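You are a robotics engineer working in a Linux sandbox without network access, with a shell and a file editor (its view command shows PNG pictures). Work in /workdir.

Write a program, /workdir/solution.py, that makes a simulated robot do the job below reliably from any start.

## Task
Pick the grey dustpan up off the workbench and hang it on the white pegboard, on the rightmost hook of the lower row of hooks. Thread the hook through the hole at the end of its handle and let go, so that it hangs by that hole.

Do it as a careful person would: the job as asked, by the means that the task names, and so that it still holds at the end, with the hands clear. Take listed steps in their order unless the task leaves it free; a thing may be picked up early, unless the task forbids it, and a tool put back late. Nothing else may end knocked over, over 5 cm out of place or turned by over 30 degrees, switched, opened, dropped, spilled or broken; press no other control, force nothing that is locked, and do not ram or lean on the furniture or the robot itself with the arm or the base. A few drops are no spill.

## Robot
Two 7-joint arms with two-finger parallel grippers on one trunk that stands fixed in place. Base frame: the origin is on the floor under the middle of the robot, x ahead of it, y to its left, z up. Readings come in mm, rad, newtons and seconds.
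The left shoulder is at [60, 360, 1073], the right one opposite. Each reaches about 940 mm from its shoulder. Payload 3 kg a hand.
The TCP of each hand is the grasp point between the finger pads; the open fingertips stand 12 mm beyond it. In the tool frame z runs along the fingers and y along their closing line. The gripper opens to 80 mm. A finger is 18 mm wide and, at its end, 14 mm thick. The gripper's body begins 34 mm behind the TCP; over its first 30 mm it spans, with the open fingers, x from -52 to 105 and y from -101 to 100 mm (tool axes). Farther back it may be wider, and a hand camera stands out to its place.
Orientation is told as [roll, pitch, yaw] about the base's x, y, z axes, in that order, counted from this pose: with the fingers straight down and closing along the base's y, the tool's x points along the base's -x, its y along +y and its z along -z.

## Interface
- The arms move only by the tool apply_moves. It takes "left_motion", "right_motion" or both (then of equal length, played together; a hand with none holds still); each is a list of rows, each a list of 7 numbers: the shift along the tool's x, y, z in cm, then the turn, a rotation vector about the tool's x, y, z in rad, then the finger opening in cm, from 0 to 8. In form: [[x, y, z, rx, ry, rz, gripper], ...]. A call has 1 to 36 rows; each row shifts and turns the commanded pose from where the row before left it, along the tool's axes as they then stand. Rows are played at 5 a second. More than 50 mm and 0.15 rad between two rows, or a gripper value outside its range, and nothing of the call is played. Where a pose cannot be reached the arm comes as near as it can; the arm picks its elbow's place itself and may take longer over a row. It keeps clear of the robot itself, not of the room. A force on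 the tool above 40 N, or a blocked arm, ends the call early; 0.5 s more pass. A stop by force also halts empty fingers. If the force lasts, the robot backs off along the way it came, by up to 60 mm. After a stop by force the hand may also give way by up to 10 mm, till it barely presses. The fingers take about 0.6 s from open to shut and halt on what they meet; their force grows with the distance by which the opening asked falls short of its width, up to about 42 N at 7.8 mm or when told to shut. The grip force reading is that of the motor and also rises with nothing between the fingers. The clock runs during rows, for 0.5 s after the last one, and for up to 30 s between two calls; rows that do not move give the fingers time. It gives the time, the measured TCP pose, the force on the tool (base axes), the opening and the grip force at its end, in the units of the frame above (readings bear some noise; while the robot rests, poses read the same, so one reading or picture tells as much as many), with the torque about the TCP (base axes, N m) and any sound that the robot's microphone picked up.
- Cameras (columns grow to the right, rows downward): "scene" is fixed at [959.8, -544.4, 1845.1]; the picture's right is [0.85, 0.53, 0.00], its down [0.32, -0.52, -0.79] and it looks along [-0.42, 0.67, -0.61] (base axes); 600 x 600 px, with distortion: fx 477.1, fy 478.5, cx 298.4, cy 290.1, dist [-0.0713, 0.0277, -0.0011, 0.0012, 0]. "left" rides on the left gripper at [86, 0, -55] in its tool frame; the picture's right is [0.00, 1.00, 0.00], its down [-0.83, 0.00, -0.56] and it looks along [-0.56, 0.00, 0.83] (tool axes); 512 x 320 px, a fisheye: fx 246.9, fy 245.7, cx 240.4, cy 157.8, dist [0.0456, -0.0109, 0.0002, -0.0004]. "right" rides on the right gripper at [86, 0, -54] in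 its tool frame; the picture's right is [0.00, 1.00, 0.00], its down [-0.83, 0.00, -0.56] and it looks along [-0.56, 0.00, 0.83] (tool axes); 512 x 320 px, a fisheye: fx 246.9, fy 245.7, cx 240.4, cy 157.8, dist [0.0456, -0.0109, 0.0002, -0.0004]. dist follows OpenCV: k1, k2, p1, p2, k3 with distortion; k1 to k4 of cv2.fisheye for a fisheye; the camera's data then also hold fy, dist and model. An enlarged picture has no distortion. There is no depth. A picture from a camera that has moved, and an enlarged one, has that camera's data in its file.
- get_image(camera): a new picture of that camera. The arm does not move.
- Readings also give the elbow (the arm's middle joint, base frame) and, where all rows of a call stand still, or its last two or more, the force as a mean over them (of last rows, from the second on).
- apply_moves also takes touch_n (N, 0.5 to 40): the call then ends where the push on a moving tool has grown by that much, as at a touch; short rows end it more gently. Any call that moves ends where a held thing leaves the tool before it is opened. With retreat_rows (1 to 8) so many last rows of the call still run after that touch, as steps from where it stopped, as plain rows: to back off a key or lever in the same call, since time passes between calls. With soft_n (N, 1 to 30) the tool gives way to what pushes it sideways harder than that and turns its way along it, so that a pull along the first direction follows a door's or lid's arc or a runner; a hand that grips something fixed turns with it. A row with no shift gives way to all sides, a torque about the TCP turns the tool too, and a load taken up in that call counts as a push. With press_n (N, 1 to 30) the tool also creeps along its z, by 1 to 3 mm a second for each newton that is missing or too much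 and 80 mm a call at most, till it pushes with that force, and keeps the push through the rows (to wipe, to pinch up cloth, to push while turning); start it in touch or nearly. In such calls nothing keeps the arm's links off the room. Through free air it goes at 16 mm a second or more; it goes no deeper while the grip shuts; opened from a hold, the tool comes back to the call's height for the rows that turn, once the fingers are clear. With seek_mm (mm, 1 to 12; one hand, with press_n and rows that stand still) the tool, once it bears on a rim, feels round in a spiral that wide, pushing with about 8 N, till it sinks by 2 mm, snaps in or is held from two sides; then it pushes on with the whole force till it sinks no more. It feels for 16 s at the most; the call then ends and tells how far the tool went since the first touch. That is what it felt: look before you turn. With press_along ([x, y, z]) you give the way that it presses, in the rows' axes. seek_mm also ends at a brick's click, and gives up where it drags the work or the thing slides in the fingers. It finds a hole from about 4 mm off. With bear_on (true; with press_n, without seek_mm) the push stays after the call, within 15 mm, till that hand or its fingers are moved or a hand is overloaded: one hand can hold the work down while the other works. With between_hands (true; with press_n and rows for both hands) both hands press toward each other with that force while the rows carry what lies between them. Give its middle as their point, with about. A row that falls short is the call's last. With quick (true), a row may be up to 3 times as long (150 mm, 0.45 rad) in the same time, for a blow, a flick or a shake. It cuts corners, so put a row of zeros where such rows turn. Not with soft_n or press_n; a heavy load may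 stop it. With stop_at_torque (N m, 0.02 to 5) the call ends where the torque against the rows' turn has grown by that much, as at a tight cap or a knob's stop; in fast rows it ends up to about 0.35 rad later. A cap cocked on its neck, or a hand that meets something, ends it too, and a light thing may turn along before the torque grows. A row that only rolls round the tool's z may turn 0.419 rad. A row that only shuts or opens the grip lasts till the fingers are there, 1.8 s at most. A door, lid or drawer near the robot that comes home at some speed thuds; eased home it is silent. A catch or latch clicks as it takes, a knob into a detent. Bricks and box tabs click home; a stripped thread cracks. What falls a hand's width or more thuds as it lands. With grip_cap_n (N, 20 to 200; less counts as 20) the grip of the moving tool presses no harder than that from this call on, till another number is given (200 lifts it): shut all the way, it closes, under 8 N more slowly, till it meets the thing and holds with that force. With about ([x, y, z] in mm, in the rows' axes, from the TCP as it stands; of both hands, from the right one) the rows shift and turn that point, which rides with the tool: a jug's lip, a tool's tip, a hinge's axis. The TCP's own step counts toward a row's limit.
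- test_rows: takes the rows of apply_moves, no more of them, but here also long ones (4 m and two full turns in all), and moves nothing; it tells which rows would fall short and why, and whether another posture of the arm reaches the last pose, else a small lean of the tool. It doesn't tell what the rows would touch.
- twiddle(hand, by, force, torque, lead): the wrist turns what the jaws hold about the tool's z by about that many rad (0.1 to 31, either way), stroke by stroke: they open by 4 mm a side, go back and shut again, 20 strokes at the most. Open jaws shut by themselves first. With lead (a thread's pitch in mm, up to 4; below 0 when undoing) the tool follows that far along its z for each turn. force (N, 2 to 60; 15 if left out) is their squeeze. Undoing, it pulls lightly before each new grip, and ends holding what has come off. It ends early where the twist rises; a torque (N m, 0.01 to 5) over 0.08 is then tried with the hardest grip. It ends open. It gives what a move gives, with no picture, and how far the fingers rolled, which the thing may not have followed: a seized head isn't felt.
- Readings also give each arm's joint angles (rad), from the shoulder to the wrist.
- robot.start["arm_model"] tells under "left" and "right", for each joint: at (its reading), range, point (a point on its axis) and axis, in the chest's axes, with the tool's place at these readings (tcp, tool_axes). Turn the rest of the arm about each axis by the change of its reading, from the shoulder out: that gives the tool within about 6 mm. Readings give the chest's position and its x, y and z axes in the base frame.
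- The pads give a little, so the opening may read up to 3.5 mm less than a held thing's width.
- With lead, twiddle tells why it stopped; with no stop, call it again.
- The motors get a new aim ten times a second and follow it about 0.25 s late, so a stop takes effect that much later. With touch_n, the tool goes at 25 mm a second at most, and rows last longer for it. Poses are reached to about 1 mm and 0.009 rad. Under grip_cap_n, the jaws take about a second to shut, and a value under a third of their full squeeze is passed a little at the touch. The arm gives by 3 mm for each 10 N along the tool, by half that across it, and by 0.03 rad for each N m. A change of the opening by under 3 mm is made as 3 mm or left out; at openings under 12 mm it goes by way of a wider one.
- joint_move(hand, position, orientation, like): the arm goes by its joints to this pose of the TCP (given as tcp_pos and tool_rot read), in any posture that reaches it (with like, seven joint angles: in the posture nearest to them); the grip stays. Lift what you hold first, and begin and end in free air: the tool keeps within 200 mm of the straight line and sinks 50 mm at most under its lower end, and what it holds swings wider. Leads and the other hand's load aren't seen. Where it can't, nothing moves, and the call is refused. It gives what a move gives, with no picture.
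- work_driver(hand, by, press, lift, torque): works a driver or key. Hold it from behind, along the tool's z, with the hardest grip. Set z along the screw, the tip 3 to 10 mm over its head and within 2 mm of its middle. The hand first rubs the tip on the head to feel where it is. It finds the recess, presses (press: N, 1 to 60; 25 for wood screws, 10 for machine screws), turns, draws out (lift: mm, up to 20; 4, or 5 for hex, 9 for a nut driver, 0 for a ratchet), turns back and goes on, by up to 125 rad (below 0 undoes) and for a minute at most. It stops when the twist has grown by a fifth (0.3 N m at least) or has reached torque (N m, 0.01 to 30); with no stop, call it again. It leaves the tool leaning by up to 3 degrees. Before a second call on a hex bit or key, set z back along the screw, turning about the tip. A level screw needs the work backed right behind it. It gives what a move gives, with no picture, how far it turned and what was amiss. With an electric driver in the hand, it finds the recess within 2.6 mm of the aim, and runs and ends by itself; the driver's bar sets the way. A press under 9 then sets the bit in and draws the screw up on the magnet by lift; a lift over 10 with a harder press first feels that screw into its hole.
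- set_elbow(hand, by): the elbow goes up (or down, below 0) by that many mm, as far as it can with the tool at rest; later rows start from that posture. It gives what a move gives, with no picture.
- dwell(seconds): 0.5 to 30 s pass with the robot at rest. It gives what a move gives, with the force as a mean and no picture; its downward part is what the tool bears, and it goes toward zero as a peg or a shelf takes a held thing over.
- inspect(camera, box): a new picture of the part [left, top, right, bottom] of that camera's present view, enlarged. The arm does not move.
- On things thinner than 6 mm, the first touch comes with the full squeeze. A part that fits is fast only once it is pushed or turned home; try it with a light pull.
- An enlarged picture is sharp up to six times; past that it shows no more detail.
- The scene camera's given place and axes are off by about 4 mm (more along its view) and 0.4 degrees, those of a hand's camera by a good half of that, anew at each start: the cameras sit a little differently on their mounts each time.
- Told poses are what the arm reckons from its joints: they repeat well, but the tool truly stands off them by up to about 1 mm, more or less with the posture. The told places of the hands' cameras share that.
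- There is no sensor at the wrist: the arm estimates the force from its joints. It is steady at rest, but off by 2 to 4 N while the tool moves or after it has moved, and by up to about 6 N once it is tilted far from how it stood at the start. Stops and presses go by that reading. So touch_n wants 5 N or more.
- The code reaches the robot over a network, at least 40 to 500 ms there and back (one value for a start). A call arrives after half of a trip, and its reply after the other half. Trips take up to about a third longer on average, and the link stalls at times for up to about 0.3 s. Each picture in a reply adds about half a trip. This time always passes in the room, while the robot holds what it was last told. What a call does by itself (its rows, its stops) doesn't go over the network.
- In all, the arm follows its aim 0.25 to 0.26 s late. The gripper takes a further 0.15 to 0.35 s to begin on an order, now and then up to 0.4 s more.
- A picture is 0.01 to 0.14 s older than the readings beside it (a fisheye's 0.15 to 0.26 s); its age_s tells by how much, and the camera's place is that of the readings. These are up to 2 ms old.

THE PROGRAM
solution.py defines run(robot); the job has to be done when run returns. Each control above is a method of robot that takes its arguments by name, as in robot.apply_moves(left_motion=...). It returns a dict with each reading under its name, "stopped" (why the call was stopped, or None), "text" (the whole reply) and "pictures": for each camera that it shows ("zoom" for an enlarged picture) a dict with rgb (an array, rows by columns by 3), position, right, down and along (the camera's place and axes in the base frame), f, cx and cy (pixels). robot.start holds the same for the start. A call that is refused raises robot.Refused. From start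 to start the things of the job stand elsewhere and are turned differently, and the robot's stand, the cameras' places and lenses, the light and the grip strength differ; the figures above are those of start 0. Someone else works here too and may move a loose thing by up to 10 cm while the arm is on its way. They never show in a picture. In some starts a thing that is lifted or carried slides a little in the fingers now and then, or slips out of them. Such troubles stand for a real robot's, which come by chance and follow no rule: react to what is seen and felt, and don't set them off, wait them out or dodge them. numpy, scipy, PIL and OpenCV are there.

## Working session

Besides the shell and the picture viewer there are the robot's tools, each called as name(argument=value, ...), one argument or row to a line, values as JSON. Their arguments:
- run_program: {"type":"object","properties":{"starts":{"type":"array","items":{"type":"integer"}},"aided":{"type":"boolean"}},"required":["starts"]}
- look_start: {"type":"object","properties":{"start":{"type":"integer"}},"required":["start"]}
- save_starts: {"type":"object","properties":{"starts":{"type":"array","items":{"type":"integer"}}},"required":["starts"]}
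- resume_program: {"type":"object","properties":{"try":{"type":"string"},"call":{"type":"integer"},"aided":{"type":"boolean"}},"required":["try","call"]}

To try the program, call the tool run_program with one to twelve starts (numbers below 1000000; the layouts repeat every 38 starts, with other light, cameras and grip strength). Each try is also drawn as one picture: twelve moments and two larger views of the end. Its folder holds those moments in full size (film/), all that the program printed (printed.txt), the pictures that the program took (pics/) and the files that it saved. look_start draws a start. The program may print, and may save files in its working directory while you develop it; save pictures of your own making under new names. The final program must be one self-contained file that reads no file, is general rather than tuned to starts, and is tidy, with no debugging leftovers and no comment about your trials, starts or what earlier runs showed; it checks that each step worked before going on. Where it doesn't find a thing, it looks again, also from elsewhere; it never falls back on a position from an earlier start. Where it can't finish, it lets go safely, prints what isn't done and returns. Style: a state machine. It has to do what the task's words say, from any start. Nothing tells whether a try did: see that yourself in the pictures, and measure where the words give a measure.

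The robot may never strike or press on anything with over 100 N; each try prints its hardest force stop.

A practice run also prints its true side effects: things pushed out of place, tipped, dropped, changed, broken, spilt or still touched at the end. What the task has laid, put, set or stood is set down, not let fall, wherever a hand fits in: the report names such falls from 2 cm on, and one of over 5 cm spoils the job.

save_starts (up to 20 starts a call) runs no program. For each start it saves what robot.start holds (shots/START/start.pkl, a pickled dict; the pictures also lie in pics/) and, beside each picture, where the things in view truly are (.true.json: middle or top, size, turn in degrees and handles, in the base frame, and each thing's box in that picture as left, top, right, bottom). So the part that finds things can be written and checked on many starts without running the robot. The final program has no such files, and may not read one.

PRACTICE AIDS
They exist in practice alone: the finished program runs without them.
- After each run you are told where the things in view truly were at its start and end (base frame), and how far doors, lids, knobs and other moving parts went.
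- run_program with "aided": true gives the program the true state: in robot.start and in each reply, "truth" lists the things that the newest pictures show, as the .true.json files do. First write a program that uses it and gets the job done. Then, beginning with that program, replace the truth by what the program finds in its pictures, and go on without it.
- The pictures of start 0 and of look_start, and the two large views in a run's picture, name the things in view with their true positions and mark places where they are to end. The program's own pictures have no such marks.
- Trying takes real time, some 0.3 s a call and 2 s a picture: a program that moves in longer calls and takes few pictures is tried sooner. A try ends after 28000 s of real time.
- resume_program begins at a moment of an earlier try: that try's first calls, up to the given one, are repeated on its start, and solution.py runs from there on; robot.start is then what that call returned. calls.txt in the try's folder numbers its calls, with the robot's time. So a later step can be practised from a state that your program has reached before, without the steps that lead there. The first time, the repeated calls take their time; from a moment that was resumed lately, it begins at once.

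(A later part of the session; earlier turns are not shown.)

```bash
cd /workdir && cat src/80_job.py
```

```text
# ------------------------------------------------------------------ the job

MOST_VISITS = 8
PARKING = {"left": pose(FINGERS_DOWN, (330, 400, 1450)), "right": pose(FINGERS_DOWN, (330, -440, 1450))}

# Where to look for the board (hand, heading in degrees), for its hooks (camera's place in the board
# frame), at the hook (bearing and elevation in degrees) and for the dustpan (x, y on the bench).
GLANCES = [("left", 15), ("left", 55), ("left", -25), ("right", 0), ("right", -45), ("left", 90)]
STATIONS = [(-205, -383, 182), (-290, -350, 215), (-150, -330, 230), (-230, -440, 150)]
BEARINGS = [(-40, 20), (-10, 55), (35, 25), (20, 45), (-30, 40), (25, 5), (-25, 5)]
LOOKOUTS = [(480, 0), (400, -330), (480, 300), (680, -250), (720, 100)]

HOOK_MIDDLE = np.array([-11.0, 30, 3])
ROUND_THE_HOOK = lattice([-45, 25], [-25, HOOK_OUT], [-20, 32])
ROUND_THE_HOLE = lattice([20, -40], [-30, 30], [0])
ROUND_THE_HANDLE = lattice([25, -130], [-20, 20], [0])


class Job:
    """The state machine. Each state does one step, checks it and returns the next state."""

    def __init__(self, robot):
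        self.rig = Rig(robot)
        self.room = Room(self.rig)
        self.visits = Counter()
        self.hanger = self.pick = self.held = self.swing = None
        self.trail = []
        self.misses = 0
        self.trouble = ""

    def run(self):
        state = self.survey
        while state:
            self.visits[state] += 1
            if self.visits[state] > MOST_VISITS:
                state = self.give_up
            print("==", state.__name__, self.rig.reading["time_s"])  # DEV
            try:
                state = state()
            except Setback as setback:
                self.trouble = str(setback)
                print(f"{state.__name__}: {setback}")
                state = self.after_setback(state, setback)

    def after_setback(self, state, setback):
        if isinstance(setback, Dropped):
            return self.let_go if self.trail else self.recover
        if self.rig.holder:
            return self.back_out if self.trail else self.put_back
        return {self.measure_hook: self.choose_hook, self.plan: self.seek_pan, self.reach: self.seek_pan,
                self.grasp: self.recover}.get(state, state)

    def nth(self, state, choices):
        """Another of the choices for each visit to a state."""
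        return choices[(self.visits[state] - 1) % len(choices)]

    # -------------------------------------------------------------- shared steps

    def travel(self, hand, target, goals=None):
        """Takes the empty hand through free air to the target, in one of the goal postures if any are given."""
        rig = self.rig
        space = self.room.space(hand, rig.width(hand))
        choices = space.best_postures(target, rig.joints(hand)) if goals is None else goals
        for _ in range(3):
            if rig.swing(hand, self.route(space, hand, choices), target):
                return
            if goals is None and gap(rig.tool(hand), target)[0] < 5:
                return
        raise Setback(f"the {hand} arm was stopped on its way")

    def route(self, space, hand, goals):
        for goal in goals[:3]:
            path = space.route(self.rig.joints(hand), goal)
            if path is not None:
                return path
        raise Setback(f"the {hand} arm found no free way")

    def transport(self, target, goals):
        """Carries the dustpan through free air, leg by leg. False if it shifted in the fingers on the way."""
        rig, hand, held = self.rig, self.hanger, self.held
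        space = self.room.space(hand, rig.width(hand), held)
        postures = space.along(self.route(space, hand, goals)[None], 6)[0, 1:]
        print("transport", space.clearance(postures).round(), space.tipping(postures).round())  # DEV
        poses = np.array([*space.arm.tools(postures[:-1]), target])
        for leg in np.array_split(np.arange(len(poses)), 4):
            if not rig.convey(hand, postures[leg], poses[leg]):
                return False
            self.sight_held()
            distance, angle = gap(held, self.held)
            if distance > 8 or angle > 5 * DEG:
                return False
        return True

    def park(self, hand):
        if gap(self.rig.aim[hand], PARKING[hand])[0] > 20:
            self.travel(hand, PARKING[hand])

    def study_bench(self, views):
        room = self.room
        if room.drill is None:
            room.drill = find_drill(views)
        pan = find_pan(views)
        if pan is not None:
            room.pan = pan
            room.bench_views.extend(views)
        return pan is not None

    def study_board(self, views):
        """Finds the board with its lower right corner, and gives its size."""
        found = find_board(views)
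        if found is None:
            raise Setback("the pegboard is not in view")
        board, *size = found
        past_edges = apply(board, [(70, 0, 150), (-100, 0, -50)])
        if not np.any([view.shows(past_edges) for view in views], 0).all():
            raise Setback("the pegboard's lower right corner is not in view")
        self.room.board = board
        return size

    def sight_lying(self, hand):
        """Looks at the handle from close by, and gives how far the dustpan is from where it was."""
        room = self.room
        pan = sight_pan(room.pan, self.rig.close_up(hand, apply(room.pan, ROUND_THE_HANDLE)))
        if pan is None:
            raise Setback("the dustpan is no longer where it was")
        moved, room.pan = gap(room.pan, pan), pan
        print("moved", moved)  # DEV
        return moved

    def sight_held(self):
        """Looks how the dustpan sits in the fingers, and gives the enlarged picture."""
        rig, hand = self.rig, self.hanger
        views = rig.close_up(hand, apply(rig.tool(hand) @ self.held, ROUND_THE_HOLE))
        held = fit_held_pan(self.held, rig.tool(hand), views)
        if held is None:
            raise Setback("the handle's hole is not in view")
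        self.held = held
        print("  grip", inverse(held)[:3, 3], "lean", lean_of(inverse(held)) / DEG, "hole", apply(inverse(self.room.hook) @ rig.tool(hand), held[:3, 3]), "F", rig.force(hand) @ self.room.hook[:3, :3])  # DEV
        return views[-1]

    def at_hook(self):
        """The held dustpan in the hook frame."""
        return inverse(self.room.hook) @ self.rig.tool(self.hanger) @ self.held

    def ease(self, pans, step):
        """Takes the held dustpan gently through these poses in the hook frame, noting the way back."""
        rig, hand = self.rig, self.hanger
        targets = self.room.hook @ np.reshape(pans, (-1, 4, 4)) @ inverse(self.held)
        self.trail.extend(targets)
        if not rig.glide(hand, targets, step, step / 75, touch_n=15):
            del self.trail[np.argmin([gap(way, rig.tool(hand))[0] for way in self.trail]) + 1:]
            raise Setback("the dustpan met something at the hook")

    def release(self, hand):
        """Opens the fingers round the handle of the lying dustpan and raises them."""
        self.rig.open_to(hand, NARROW)
        self.rig.glide(hand, ABOVE[-1] @ self.rig.aim[hand], 20, touch_n=15)

    # -------------------------------------------------------------- states: finding the hook

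    def survey(self):
        pictures = self.rig.robot.start["pictures"]
        self.study_bench([self.rig.view(camera, pictures[camera]) for camera in ("scene", *HANDS)])
        return self.seek_board

    def seek_board(self):
        rig = self.rig
        hand, heading = self.nth(self.seek_board, GLANCES)
        raised = turn(Z, heading * DEG) @ turn(Y, -45 * DEG) @ pose(FINGERS_DOWN)
        rig.glide(hand, pose(raised[:3, :3], rig.aim[hand][:3, 3]), 30, 0.12)
        views = rig.panorama(hand)
        if self.room.drill is None:
            self.room.drill = find_drill(views)
        self.study_board(views)
        return self.get_ready

    def get_ready(self):
        rig, corner = self.rig, self.room.board[:3, 3]
        self.hanger = min(HANDS, key=lambda hand: np.linalg.norm(rig.arms[hand].shoulder - corner))
        self.park(other(self.hanger))
        self.room.lever = LEVER_PER_NEWTON * FULL_PER_EMPTY_GRIP * rig.squeeze(self.hanger)
        print("lever", self.room.lever, self.hanger)  # DEV
        rig.open_to(self.hanger, 80)
        return self.choose_hook

    def choose_hook(self):
        room, views = self.room, []
        eye = apply(room.board, self.nth(self.choose_hook, STATIONS))
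        for elevation in (-5 * DEG, 28 * DEG):
            ahead = room.board[:3, :3] @ (0, np.cos(elevation), np.sin(elevation))
            self.travel(self.hanger, looking_at(eye + ahead, eye, -Z))
            views += self.rig.panorama(self.hanger)
        size = self.study_board(views)
        prongs = find_prongs(room.board, size, views)
        print("prongs", size, prongs.round().tolist())  # DEV
        bend = last_of_lowest_row(prongs)
        if bend is None:
            raise Setback("no row of hooks is in view")
        room.hook = room.board @ shift(*bend)
        return self.measure_hook

    def measure_hook(self):
        rig, room, hand = self.rig, self.room, self.hanger
        space, views = room.space(hand, rig.width(hand)), []
        rig.mount_error[hand] = np.eye(4)
        for bearing, elevation in BEARINGS:
            facing = room.hook @ shift(*HOOK_MIDDLE) @ turn(Z, bearing * DEG) @ turn(X, -elevation * DEG)
            targets = [looking_at(facing[:3, 3], apply(facing, -distance * Y), Z) for distance in (175, 195, 215)]
            target = next((target for target in targets if len(space.best_postures(target, rig.joints(hand)))), None)
            if target is not None:
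                print("bearing", bearing, elevation, gap(target @ HAND_EYE, facing)[0])  # DEV
                self.travel(hand, target)
                views.append(rig.close_up(hand, apply(room.hook, ROUND_THE_HOOK))[-1])
            if len(views) == 3:
                break
        found = fit_hook(room.hook, views) if len(views) > 1 else None
        if found is None:
            raise Setback("the hook does not show clearly from close by")
        room.hook, rig.mount_error[hand] = found
        room.board = room.hook @ shift(*apply(inverse(room.hook), room.board[:3, 3]) * (1, 0, 1) + HOOK_OUT * Y)
        print("hook at", room.hook[:3, 3], rotvec(room.hook[:3, :3]) / DEG)  # DEV
        return self.seek_pan if room.pan is None else self.plan

    # -------------------------------------------------------------- states: taking the dustpan

    def seek_pan(self):
        rig, room = self.rig, self.room
        spots = LOOKOUTS if room.pan is None else [apply(room.pan, -PAN_MIDDLE)[:2], *LOOKOUTS]
        self.misses += 1
        if self.misses > 1:
            spot = np.array([*spots[(self.misses - 2) % len(spots)], BENCH_TOP])
            hand = self.hanger if spot[1] * rig.arms[self.hanger].shoulder[1] > -1e5 else other(self.hanger)
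            self.park(other(hand))
            self.travel(hand, *room.lookout(hand, spot))
        rig.rest(0.5)
        if not self.study_bench([rig.picture(camera) for camera in ("scene", *HANDS)]):
            raise Setback("the dustpan is not in view on the bench")
        self.misses = 0
        return self.plan

    def plan(self):
        pick = self.room.plan_pick(self.hanger)
        if (pick is None or pick.margin < ENOUGH) and self.visits[self.slide] < 3:
            pick = self.room.plan_slide(self.hanger) or pick
        if pick is None or pick.margin <= 0:
            raise Setback("the handle is out of reach")
        self.pick = pick
        return self.reach

    def reach(self):
        hand = self.pick.hand
        self.park(other(hand))
        self.rig.open_to(hand, 80)
        self.travel(hand, ABOVE[-1] @ self.room.pan @ self.pick.grip, self.pick.postures)
        distance, angle = self.sight_lying(hand)
        return self.plan if distance > 15 or angle > 5 * DEG else self.grasp

    def grasp(self):
        rig, room, hand, grip = self.rig, self.room, self.pick.hand, self.pick.grip
        rig.open_to(hand, NARROW)
        if not rig.glide(hand, shift(0, 0, 32) @ room.pan @ grip, 15, touch_n=12):
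            raise Setback("the hand met something over the handle")
        self.sight_lying(hand)
        if not rig.glide(hand, [shift(0, 0, height) @ room.pan @ grip for height in (28, 0)], 8, touch_n=12):
            raise Setback("the fingers met something at the handle")
        rig.squeeze(hand)
        if not HANDLE_WIDTHS[0] < rig.width(hand) < HANDLE_WIDTHS[1]:
            raise Setback("the fingers did not close on the handle")
        rig.holder, self.held = hand, inverse(grip)
        return self.lift if self.pick.lifts else self.slide

    def slide(self):
        rig, room, hand = self.rig, self.room, self.pick.hand
        rig.glide(hand, room.pan @ self.pick.way @ self.pick.grip, 10, 0.05, touch_n=12)
        room.pan = rig.tool(hand) @ self.held
        self.release(hand)
        return self.seek_pan

    def lift(self):
        if not self.rig.glide(self.hanger, self.room.pan @ self.pick.way @ self.pick.grip, 15, 0.05):
            raise Setback("the dustpan met something as it rose")
        self.sight_held()
        return self.carry

    def carry(self):
        room, hand, grip = self.room, self.hanger, inverse(self.held)
        goals, margins = room.hanging_postures(hand, grip)
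        if not hangable(grip) or not (margins > 0).any():
            raise Setback("the dustpan cannot be hung as it sits in the fingers")
        worth = (margins - 2 * np.linalg.norm(goals - self.rig.joints(hand), axis=1)
                 - 2 * self.rig.arms[hand].awkwardness(goals))
        print("hang margins", margins.max(), margins[worth.argmax()], goals[worth.argmax()])  # DEV
        best = goals[np.argsort(-worth)[:(margins > 0).sum()]]
        return self.align if self.transport(room.hook @ arrival(grip, room.lever) @ grip, best) else self.carry

    # -------------------------------------------------------------- states: hanging it

    def align(self):
        rig, room, hand = self.rig, self.room, self.hanger
        self.swing = entry_swing(inverse(self.held), room.lever)
        print("swing", self.swing / DEG)  # DEV
        self.trail = [rig.aim[hand]]
        for height, reach in ((21, 5), (14, 2.5), (14, 2.5)):
            self.ease(in_line_with_tip(height, self.swing, self.held), 10)
            zoom = self.sight_held()
            hook = sight_hook(room.hook, zoom, rig.tool(hand) @ self.held, reach)
            if hook is not None:
                print("  hook moved", apply(inverse(room.hook), hook[:3, 3]))  # DEV
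                moved, room.hook = gap(room.hook, hook)[0], hook
                if height < 20 and moved < 1:
                    break
        if not hangable(inverse(self.held)):
            raise Setback("the dustpan has tipped too far in the fingers")
        return self.insert

    def insert(self):
        way = [over_tip(height, self.swing) for height in (12, 6, 0, -5)]
        self.ease(way, 3)
        self.sight_held()
        if gap(self.at_hook(), way[-1])[0] > 3.5:
            raise Setback("the hook's tip did not enter the hole")
        return self.thread

    def thread(self):
        self.ease(threading(self.swing)[1:], 3)
        self.sight_held()
        if not on_wire(self.at_hook()[:3, 3], 4):
            raise Setback("the hole did not get round the hook's bend")
        return self.let_go

    def let_go(self):
        rig, hand = self.rig, self.hanger
        self.trail = []
        for opening in (28, 50):
            rig.open_to(hand, opening)
        back = rig.aim[hand] @ shift(0, 0, -50)
        rig.glide(hand, back, 10, touch_n=15)
        rig.glide(hand, pose(pos=-100 * self.room.hook[:3, 1]) @ rig.aim[hand], 20)
        rig.rest(2)
        return self.check

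    def check(self):
        rig, room, hand = self.rig, self.room, self.hanger
        for bearing in (None, -20, 25):
            if bearing is not None:
                eye = apply(room.hook @ turn(Z, bearing * DEG), (0, -330, 30))
                self.travel(hand, looking_at(apply(room.hook, -60 * Z), eye, Z))
            pan = fit_hanging_pan(room.hook, rig.close_up(hand, apply(room.hook, lattice([-60, 60], [0], [30, -130]))))
            if pan is not None:
                room.pan = pan
                return self.finish
        print("check: the dustpan does not hang on the hook")
        return self.seek_pan

    def finish(self):
        try:
            self.park(self.hanger)
        except Setback as setback:
            print(f"finish: {setback}")
        print("Done: the dustpan hangs by its hole on the rightmost hook of the lower row.")

    # -------------------------------------------------------------- states: after a setback

    def recover(self):
        self.release(self.pick.hand)
        self.rig.open_to(self.pick.hand, 80)
        self.rig.rest(1)
        return self.seek_pan

    def back_out(self):
        self.rig.glide(self.hanger, self.trail[::-1], 4, 0.05)
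        self.trail = []
        self.sight_held()
        return self.align if hangable(inverse(self.held)) and self.visits[self.back_out] % 3 else self.put_back

    def put_back(self):
        rig, hand = self.rig, self.hanger
        try:
            self.sight_held()
        except Dropped:
            raise
        except Setback:
            self.held = inverse(TIPPED_GRIP)
        way, goals = self.room.lowering(self.pick, inverse(self.held))
        distances = [gap(step, rig.tool(hand))[0] for step in way]
        if min(distances) < 80:
            way = way[np.argmin(distances):]
        elif not self.transport(way[0], goals):
            return self.put_back
        if not rig.glide(hand, way, 10, 0.05, touch_n=25) and gap(rig.tool(hand), way[-1])[0] > 12:
            raise Setback("the dustpan met something on its way down")
        self.release(hand)
        return self.seek_pan

    def give_up(self):
        try:
            if self.trail:
                self.back_out()
            if self.rig.holder:
                self.put_back()
        except Setback as setback:
            print(f"give_up: {setback}")
        print(f"Not done: the dustpan is not hung on its hook, as {self.trouble or 'the steps did not hold'}.")


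def run(robot):
    np.set_printoptions(precision=2, suppress=True, linewidth=170)  # DEV
    Job(robot).run()
```

```bash
cd /workdir && cat src/10_geometry.py src/20_shapes.py src/30_arm.py src/40_plan.py
```

```text
import copy
from collections import Counter, namedtuple
from functools import cached_property

import cv2
import numpy as np
from scipy import ndimage, optimize, spatial
from scipy.spatial.transform import Rotation

# Lengths are in mm and angles in rad. A pose is a 4 x 4 matrix.

X, Y, Z = np.eye(3)
DEG = np.pi / 180
HANDS = ("left", "right")


# ------------------------------------------------------------------ geometry

def unit(v):
    v = np.asarray(v, float)
    return v / np.maximum(np.linalg.norm(v, axis=-1, keepdims=True), 1e-12)


def pose(rot=None, pos=None):
    m = np.eye(4)
    if rot is not None:
        m[:3, :3] = rot
    if pos is not None:
        m[:3, 3] = pos
    return m


def shift(x, y, z):
    return pose(pos=(x, y, z))


def turn(axis, angle):
    return pose(Rotation.from_rotvec(np.asarray(axis, float) * angle).as_matrix())


def inverse(m):
    return pose(m[:3, :3].T, -m[:3, :3].T @ m[:3, 3])


def apply(m, points):
    return np.asarray(points, float) @ m[:3, :3].T + m[:3, 3]


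def rotvec(rot):
    return Rotation.from_matrix(rot).as_rotvec()


def orthonormal(rot):
    u, _, vt = np.linalg.svd(rot)
    return u @ vt


def gap(a, b):
    """The distance and the angle between two poses."""
    return np.linalg.norm(a[:3, 3] - b[:3, 3]), np.linalg.norm(rotvec(a[:3, :3].T @ b[:3, :3]))


def between(a, b, step, angle):
    """Poses along the straight way from a (left out) to b, at most so far apart."""
    dist, ang = gap(a, b)
    count = max(1, int(np.ceil(max(dist / step, ang / angle) - 1e-6)))
    part = np.arange(1, count + 1)[:, None] / count
    out = np.tile(np.eye(4), (count, 1, 1))
    out[:, :3, :3] = a[:3, :3] @ Rotation.from_rotvec(part * rotvec(a[:3, :3].T @ b[:3, :3])).as_matrix()
    out[:, :3, 3] = a[:3, 3] + part * (b[:3, 3] - a[:3, 3])
    return out


def lattice(xs, ys, zs):
    return np.stack(np.meshgrid(xs, ys, zs, indexing="ij"), -1).reshape(-1, 3).astype(float)


def balls(points, radius):
    points = np.asarray(points, float).reshape(-1, 3)
    return np.c_[points, np.full(len(points), float(radius))]


def box_distance(points, boxes):
    """Signed distance from points to the nearest of the boxes (x0, x1, y0, y1, z0, z1)."""
    nearest = np.full(points.shape[:-1], np.inf, np.float32)
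    points = points.astype(np.float32)
    for box in boxes:
        d = [np.maximum(box[2 * i] - points[..., i], points[..., i] - box[2 * i + 1]) for i in range(3)]
        outside = np.sqrt(sum(np.maximum(e, 0) ** 2 for e in d))
        nearest = np.minimum(nearest, outside + np.minimum(np.maximum(np.maximum(d[0], d[1]), d[2]), 0))
    return nearest


# ------------------------------------------------------------------ shapes of the things

BENCH_TOP = 880.0

# Dustpan frame: origin in the middle of the hole, x toward the handle's end, z along the hole,
# on the open side.
PAN_FLOOR = -52.0
PAN_BACK, PAN_LIP, PAN_HALF, PAN_RIM = -111.7, -326.6, 121.0, -2.0
PAN_RUBBER = -282.3
PAN_MIDDLE = np.array([160.0, 0, 0])
PAN_WEIGHT = np.array([-193.0, 0, -36])
HANDLE_SLOPE = 0.093
HOLE, HOLE_DEPTH = 4.1, 10.2
PAN_BALLS = np.vstack([
    balls(lattice(np.linspace(-140, -240, 4), np.linspace(-98, 98, 7), [-27]), 28),
    balls(lattice([-275, -315], np.linspace(-110, 110, 9), [-42]), 15),
    balls([(x, 0, x * HANDLE_SLOPE) for x in (3, -17, -37)], 12)])
PAN_BOXES = [(PAN_LIP, PAN_BACK, -PAN_HALF, PAN_HALF, PAN_FLOOR, PAN_RIM), (PAN_BACK, 16, -11, 11, -22, 10)]

# Board and hook frames: x to the right, y into the wall, z up. The hook's origin is the bend of its
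# right prong.
WIRE = 2.4
PRONG_GAP = 22.0
TIP_LENGTH, TIP_RISE = 20.1, 65.5 * DEG
TIP = TIP_LENGTH * np.array([0, -np.cos(TIP_RISE), np.sin(TIP_RISE)])
ROOT = np.array([0, 79.0, -5.0])
HOOK_OUT = 84.0

# Board frame: the wall, the space far to the left that is not looked at, and what stands out of the board.
WALL_BOXES = [(-3000, 3000, -3, 400, -1500, 1500), (-3000, -875, -2000, 400, -1500, 1500)]
HOOKS_BOX = (-875, 0, -HOOK_OUT - 14, 0, 60, 900)

# Hook frame: the shelf and the hooks to its left, and the hooks above it.
NEIGHBOUR_BOXES = [(-800, -104, -14, HOOK_OUT, -215, 60), (-800, 60, -14, HOOK_OUT, 180, 600)]

# Drill frame: origin on the bench under the spindle, y from the drill's front toward its column.
# Its green foot and head, its bulky grey parts, and the room that its slim parts take.
DRILL_GREEN = [(-100, 100, -109, 196, 0, 35), (-48, 48, -47, 192, 275, 410)]
DRILL_GREY = [(-96, 96, -102, 102, 35, 66), (-52, 52, -48, 276, 412, 468), (-50, 50, 188, 282, 275, 412)]
DRILL_BOXES = DRILL_GREEN + DRILL_GREY + [
    (-96, 96, 76, 98, 66, 96), (-26, 26, 120, 172, 35, 275), (-20, 20, -20, 20, 115, 275),
    (-20, 20, 130, 180, 468, 492), (-40, -5, -64, -46, 300, 340), (48, 95, -10, 62, 315, 400),
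    (65, 105, -62, 10, 375, 450), (70, 112, -122, -55, 435, 500)]

# Base frame: the robot's own stand, and the space behind and beside it that it has no view of.
STAND_BOXES = [(-200, 200, -520, 520, 0, 745), (-200, 10, -110, 110, 745, 1550)]
UNSEEN_BOXES = [(-2000, -330, -2000, 2000, 0, 3000), (-2000, 2000, -2000, -760, 0, 3000)]


def grip_on_handle(along, lean):
    """The tool in the dustpan frame: across the handle, camera over the hole, leaning to the pan."""
    return shift(along, 0, along * HANDLE_SLOPE - 1) @ turn(Y, -lean) @ pose(np.diag([1.0, -1.0, -1.0]))


def lean_of(grip):
    return np.arctan2(grip[0, 2], -grip[2, 2])


# The dustpan pivots in the fingers where its weight acts on a longer lever than this, for each newton of grip.
LEVER_PER_NEWTON = 4.0


def least_tilt(grip, lever):
    """How far the dustpan has to hang down from level for its weight to act on no more than this lever."""
    back, _, down = grip[:3, 3] - PAN_WEIGHT
    return max(np.arccos(min(lever / np.hypot(back, down), 1)) - np.arctan2(down, back), 0.0)


def raising(tilt):
    """Poses of the dustpan, from where it lies: the handle goes up round the lip, then all of it rises."""
    lip = shift(PAN_LIP, 0, PAN_FLOOR)
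    arc = [lip @ turn(Y, -angle) @ inverse(lip) for angle in np.linspace(0, tilt, 2 + int(tilt / 0.15))[1:]]
    return arc + [shift(0, 0, height) @ arc[-1] for height in (30, 60)]


# The dustpan is turned aside on the hook so that its tray passes the end of the shelf.
ASIDE = 12 * DEG
SQUARE_TO_TIP = 90 * DEG - TIP_RISE
MOST_SWING = 15 * DEG

# The way of the hole round the bend: swing in degrees, y and z from the bend.
ROUND_THE_BEND = np.array([(0, -4.4, 9.0), (8, -2.7, 6.3), (14, -1.7, 4.8), (22, -0.6, 3.6), (31, 1.3, 2.2),
                           (39, 3.2, 1.2), (47, 5.5, 0.5), (53, 10.0, 0.0), (54, 14.0, -0.1)])


def on_hook(place, swing, aside=ASIDE):
    """The dustpan in the hook frame: hole at place, swung down from being square to the tip."""
    return pose(pos=place) @ turn(X, SQUARE_TO_TIP + swing) @ turn(Z, 90 * DEG + aside)


def before_hook(swing):
    return on_hook(TIP + (0, -60, 45), swing)


def over_tip(height, swing):
    """The hole's middle so high over the tip, with the wire's line centred in the part that it meets."""
    met = np.clip(HOLE_DEPTH / 2 - height, 0, HOLE_DEPTH)
    below = (HOLE_DEPTH - met) / 2
    return on_hook(TIP + (height - below) * unit(TIP), swing) @ shift(0, 0, below)


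def threading(swing):
    return [on_hook((0, y, z), max(angle * DEG, swing)) for angle, y, z in ROUND_THE_BEND]


def on_wire(hole, within):
    """Whether a place in the hook frame lies on the level part of the right prong."""
    return 2 < hole[1] < HOOK_OUT and np.linalg.norm(np.cross(hole, unit(ROOT))) < within

# ------------------------------------------------------------------ the arms

FINGERS_DOWN = np.diag([-1.0, 1.0, -1.0])

# Balls that cover each link, from the shoulder, with all joints at zero: (link, centre, radius).
LINK_BALLS = [
    (0, (0, 0, -180), 68), (0, (0, 0, -100), 68), (0, (0, -55, 0), 64), (1, (0, 55, 0), 64),
    (1, (0, 20, 85), 62), (1, (0, 0, 160), 60), (2, (0, 0, 235), 60), (2, (45, 35, 285), 60),
    (2, (82, 55, 316), 58), (3, (82, -50, 316), 58), (3, (45, -30, 360), 60), (3, (0, 0, 415), 60),
    (4, (0, 0, 480), 58), (4, (0, 45, 545), 46), (4, (0, 80, 610), 40), (4, (0, 72, 700), 60),
    (5, (0, 0, 700), 54), (5, (-45, 0, 690), 54), (5, (-88, 0, 672), 54), (5, (-88, 0, 730), 52),
    (6, (-88, 0, 780), 50)]
LINK_OF_BALL = np.array([b[0] for b in LINK_BALLS])

# The gripper's body and its camera, in the tool frame.
HAND_BALLS = np.vstack([
    balls(lattice([-10, 10], np.linspace(-91, 91, 13), [-44]), 12),
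    balls(lattice([0], np.linspace(-80, 80, 9), [-66, -88]), 25),
    balls(lattice([-38], [-7, 7], [-54, -70]), 16),
    balls([(0, -72, -112), (-35, 35, -122), (-50, 64, -118), (50, 0, -85)], 26),
    balls([(90, 0, -66)], 30)])


def finger_balls(opening):
    tips = lattice([-3, 3], [opening / 2 + 7], [-6, 5])
    roots = lattice([0], [opening / 2 + 15], [-24])
    one = np.vstack([balls(tips, 8), balls(roots, 14)])
    return np.vstack([one, one * (1, -1, 1, 1)])


class Arm:
    """Kinematics of one arm, for many postures at once."""

    def __init__(self, start, hand):
        model = start["arm_model"][hand]
        chest = pose(np.array(start["chest axes"]).T, start["chest position"])
        self.limits = np.array(model["range"])
        self.points = apply(chest, model["point"])
        self.axes = unit(model["axis"]) @ chest[:3, :3].T
        self.tool = chest @ pose(orthonormal(np.array(model["tool_axes"]).T), model["tcp"])
        links = self.links(-np.array([model["at"]]))[0]
        self.points = np.array([apply(m, p) for m, p in zip(links, self.points)])
        self.axes = np.einsum("jab,jb->ja", links[:, :3, :3], self.axes)
        self.tool = links[6] @ self.tool
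        self.shoulder = self.points[0]
        self.balls = np.array([(*(self.shoulder + centre), radius) for _, centre, radius in LINK_BALLS])

    def links(self, q):
        """How each link has moved from its place at zero, for each row of q."""
        cross = np.cross(np.eye(3), self.axes[:, None])
        moves = np.tile(np.eye(4), q.shape + (1, 1))
        q = q[..., None, None]
        moves[..., :3, :3] += np.sin(q) * cross + (1 - np.cos(q)) * (cross @ cross)
        moves[..., :3, 3] = self.points - np.einsum("njab,jb->nja", moves[..., :3, :3], self.points)
        for j in range(1, 7):
            moves[:, j] = moves[:, j - 1] @ moves[:, j]
        return moves

    def tools(self, q):
        return self.links(q)[:, 6] @ self.tool

    def solve(self, q, targets, rounds=4):
        """The postures reached from q by least joint motion, and whether they meet the targets."""
        q = np.array(q, float)
        for left in range(rounds, -1, -1):
            links = self.links(q)
            tool = links[:, 6] @ self.tool
            error = np.c_[(targets[:, :3, 3] - tool[:, :3, 3]) / 300,
                          rotvec(targets[:, :3, :3] @ tool[:, :3, :3].transpose(0, 2, 1))]
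            met = np.abs(error).max(1) < 3e-3
            if not left or met.all():
                return q, met
            axes = np.einsum("njab,jb->nja", links[..., :3, :3], self.axes)
            points = np.einsum("njab,jb->nja", links[..., :3, :3], self.points) + links[..., :3, 3]
            jac = np.concatenate([np.cross(axes, tool[:, None, :3, 3] - points) / 300, axes], 2)
            gram = jac.transpose(0, 2, 1) @ jac + 1e-3 * np.eye(6)
            step = (jac @ np.linalg.solve(gram, error[..., None]))[..., 0]
            step *= np.minimum(1, 0.35 / np.maximum(np.abs(step).max(1, keepdims=True), 1e-9))
            q = np.clip(q + step, self.limits[:, 0], self.limits[:, 1])

    def slack(self, q):
        """How far the nearest joint is from its stop."""
        return np.minimum(q - self.limits[:, 0], self.limits[:, 1] - q).min(-1)

    def awkwardness(self, q):
        """A cost for being near a stop, folded up tightly or much twisted."""
        excess = np.maximum(q[..., 1:5] - (1.8, 1.8, 2.5, 2.0), 0) + np.maximum((-0.8, -1.8, 0, -2.0) - q[..., 1:5], 0)
        return excess @ (3, 2, 3, 2) + 10 * np.maximum(0.3 - self.slack(q), 0)

    def shape(self, q, in_tool):
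        """The balls of the links, then those given in the tool frame, and the tool's poses."""
        links = self.links(np.atleast_2d(q))
        tool = links[:, 6] @ self.tool
        own = links[:, LINK_OF_BALL]
        centres = np.concatenate([
            np.einsum("nkab,kb->nka", own[..., :3, :3], self.balls[:, :3]) + own[..., :3, 3],
            in_tool[:, :3] @ tool[:, :3, :3].transpose(0, 2, 1) + tool[:, None, :3, 3]], 1)
        return centres, np.r_[self.balls[:, 3], in_tool[:, 3]], tool


# ------------------------------------------------------------------ planning

WIDE_BERTH, LEAST_BERTH = 50.0, 18.0
ENOUGH, AMPLE = 8.0, 25.0


class Space:
    """What one arm has to keep clear of, and its ways among these things."""

    def __init__(self, arm, obstacles, other, opening, load=None, lever=np.inf):
        self.arm = arm
        self.obstacles = [(inverse(frame), boxes) for frame, boxes in obstacles]
        self.other = other
        self.load, self.lever = load, lever
        self.in_tool = np.vstack([HAND_BALLS, finger_balls(opening)])
        self.load_from = len(LINK_BALLS) + len(self.in_tool)
        if load is not None:
            self.in_tool = np.vstack([self.in_tool, np.c_[apply(load, PAN_BALLS[:, :3]), PAN_BALLS[:, 3]]])
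        self.rng = np.random.default_rng(0)

    def clearances(self, q):
        """The room left round the links, the hand and the load, for each row of q."""
        centres, radii, _ = self.arm.shape(q, self.in_tool)
        links = len(LINK_BALLS)
        room = np.full(centres.shape[:2], 200.0)
        moving = centres[:, 4:]
        for into, boxes in self.obstacles:
            room[:, 4:] = np.minimum(room[:, 4:], box_distance(apply(into, moving), boxes) - radii[4:])

        def apart(a, b, b_radii):
            square = (a ** 2).sum(-1)[..., None] + (b ** 2).sum(-1)[..., None, :] - 2 * a @ np.swapaxes(b, -1, -2)
            return (np.sqrt(np.maximum(square, 0)) - b_radii).min(-1)

        room = np.minimum(room, apart(centres, self.other[:, :3], self.other[:, 3]) - radii - 15)
        upper, wrist = np.searchsorted(LINK_OF_BALL, (4, 5))
        room[:, wrist:] = np.minimum(room[:, wrist:], apart(
            centres[:, wrist:], centres[:, :upper], radii[:upper]) - radii[wrist:] - 15)
        load = room[:, self.load_from:].min(1) if len(radii) > self.load_from else np.full(len(room), 200.0)
        return room[:, :links].min(1), room[:, links:self.load_from].min(1), load

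    def clearance(self, q):
        return np.minimum.reduce(self.clearances(q))

    def postures(self, targets, seeds=10, near=None):
        """Postures that reach each target: the index of the target, and the posture."""
        index = np.repeat(np.arange(len(targets)), seeds)
        targets = np.asarray(targets)[index]
        away = targets[:, :3, 3] - self.arm.shoulder
        sense = self.arm.axes[0, 2]
        swivel = self.rng.uniform(-1.3, 1.3, len(index))
        q = np.tile([0, 0.2, 0, 1.5, 0, 1.5, 0], (len(index), 1))
        q[:, 0] = sense * np.arctan2(away[:, 1], away[:, 0]) + swivel
        q[:, 2] = -swivel
        q[:, 1] += self.rng.uniform(-0.7, 0.5, len(index))
        q[:, 4] = self.rng.uniform(-1, 1, len(index))
        q[:, 6] = self.rng.uniform(*self.arm.limits[6], len(index))
        if near is not None:
            q[::seeds] = near
        q, met = self.arm.solve(q, targets, 30)
        return index[met], q[met]

    def best_postures(self, target, now):
        """The postures that reach the target with room to spare, mild and near ones first."""
        q = self.postures([target], 30, now)[1]
        if not len(q):
            return q
        room = self.clearance(q)
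        cost = self.arm.awkwardness(q) + np.linalg.norm(q - now, axis=1) - np.minimum(room, WIDE_BERTH) / 25
        return q[[i for i in np.argsort(cost) if room[i] > 5]]

    def trace(self, q, ways):
        """Follows straight ways (one for all, or one for each row of q), as the arm does. Gives the last
        postures and each way's margin: the least room left at the joints' stops and round the arm."""
        ways = np.broadcast_to(ways, (len(q), *np.shape(ways)[-3:]))
        margin = self.margin(q)
        for targets in np.swapaxes(ways, 0, 1):
            q, met = self.arm.solve(q, targets, 6)
            margin = np.where(met, np.minimum(margin, self.margin(q)), -AMPLE)
        return q, margin

    def margin(self, q):
        links, hand, load = self.clearances(q)
        return np.minimum.reduce([100 * self.arm.slack(q), links - 10, 1.5 * hand, load + 25]).clip(-AMPLE, AMPLE)

    def along(self, paths, parts):
        """Postures along paths of five knots, so many to a join. With a load they are bent so that it
        hangs as it does at the steeper end of the path for most of the way."""
        shares = np.linspace(0, 1, 4 * parts + 1)[:, None]
        q = np.maximum(1 - np.abs(4 * shares - np.arange(5)), 0) @ paths
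        if self.load is None:
            return q
        tools = self.arm.tools(q.reshape(-1, 7))
        up = tools[:, 2, :3].reshape(len(paths), -1, 3)
        first, last = up[0, [0, -1]]
        blend = np.clip(3 * shares - 2 * ((first - last) @ self.load[:3, 0] > 0), 0, 1)
        wanted = unit(first + blend * (last - first))
        angles = np.arccos(np.clip((wanted * up).sum(-1, keepdims=True), -1, 1))
        tools[:, :3, :3] @= Rotation.from_rotvec((unit(np.cross(wanted, up)) * angles).reshape(-1, 3)).as_matrix()
        return self.arm.solve(q.reshape(-1, 7), tools, 5)[0].reshape(q.shape)

    def route(self, start, goal):
        """The knots of a path from start to goal that keeps clear of everything, or None."""
        ends = self.clearance(np.array([start, goal]))
        span = max(np.linalg.norm(goal - start), 0.5)

        def cost(paths):
            q = self.along(paths, 6)
            steps = np.linalg.norm(np.diff(q, axis=1), axis=2)
            q = q[:, 1:].reshape(-1, 7)
            trouble = (np.maximum(WIDE_BERTH - self.clearance(q), 0) / 15) ** 2 + self.tipping(q)
            return (steps ** 2 * 24 / span + trouble.reshape(steps.shape) * (steps + 0.03)).sum(1)

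        def clear(path, berth):
            q = self.along(path[None], 40)[0]
            needed = np.minimum(berth, np.minimum(ends[0] - 3 + 40 * np.abs(q - start).max(1),
                                                  ends[1] - 3 + 40 * np.abs(q - goal).max(1)))
            return (self.clearance(q) > needed).all() and np.abs(np.diff(q, axis=0)).max() < 0.12

        best = np.linspace(start, goal, 5)
        if self.load is None and clear(best, WIDE_BERTH):
            return best[[0, -1]]
        for attempt in range(24):
            spread = np.clip(span / 4, 0.15, 0.6) * (1, 0.5, 0.25)[attempt % 3]
            noise = self.rng.normal(size=(24, 1, 7)) * [[0.7], [1], [0.7]] + 0.5 * self.rng.normal(size=(24, 3, 7))
            tried = np.tile(best, (25, 1, 1))
            tried[1:, 1:-1] = np.clip(best[1:-1] + spread * noise * self.rng.uniform(0, 1, (24, 1, 7)),
                                      self.arm.limits[:, 0] + 0.08, self.arm.limits[:, 1] - 0.08)
            best = tried[cost(tried).argmin()]
            if attempt >= (5 if self.load is None else 14) and attempt % 3 == 2 and clear(best, LEAST_BERTH):
                return best
        return None

    def tipping(self, q):
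        """A cost for holding the load so that it may pivot in the fingers, or askew, or near a joint's stop."""
        if self.load is None:
            return np.zeros(len(q))
        up = self.arm.tools(q)[:, 2, :3]
        lever = np.abs(np.cross(apply(self.load, PAN_WEIGHT), up)[:, 1])
        return (40 * np.maximum(lever / self.lever - 0.75, 0) + 20 * np.maximum(np.abs(up[:, 1]) - 0.2, 0)
                + 20 * np.maximum(0.2 - self.arm.slack(q), 0))
```

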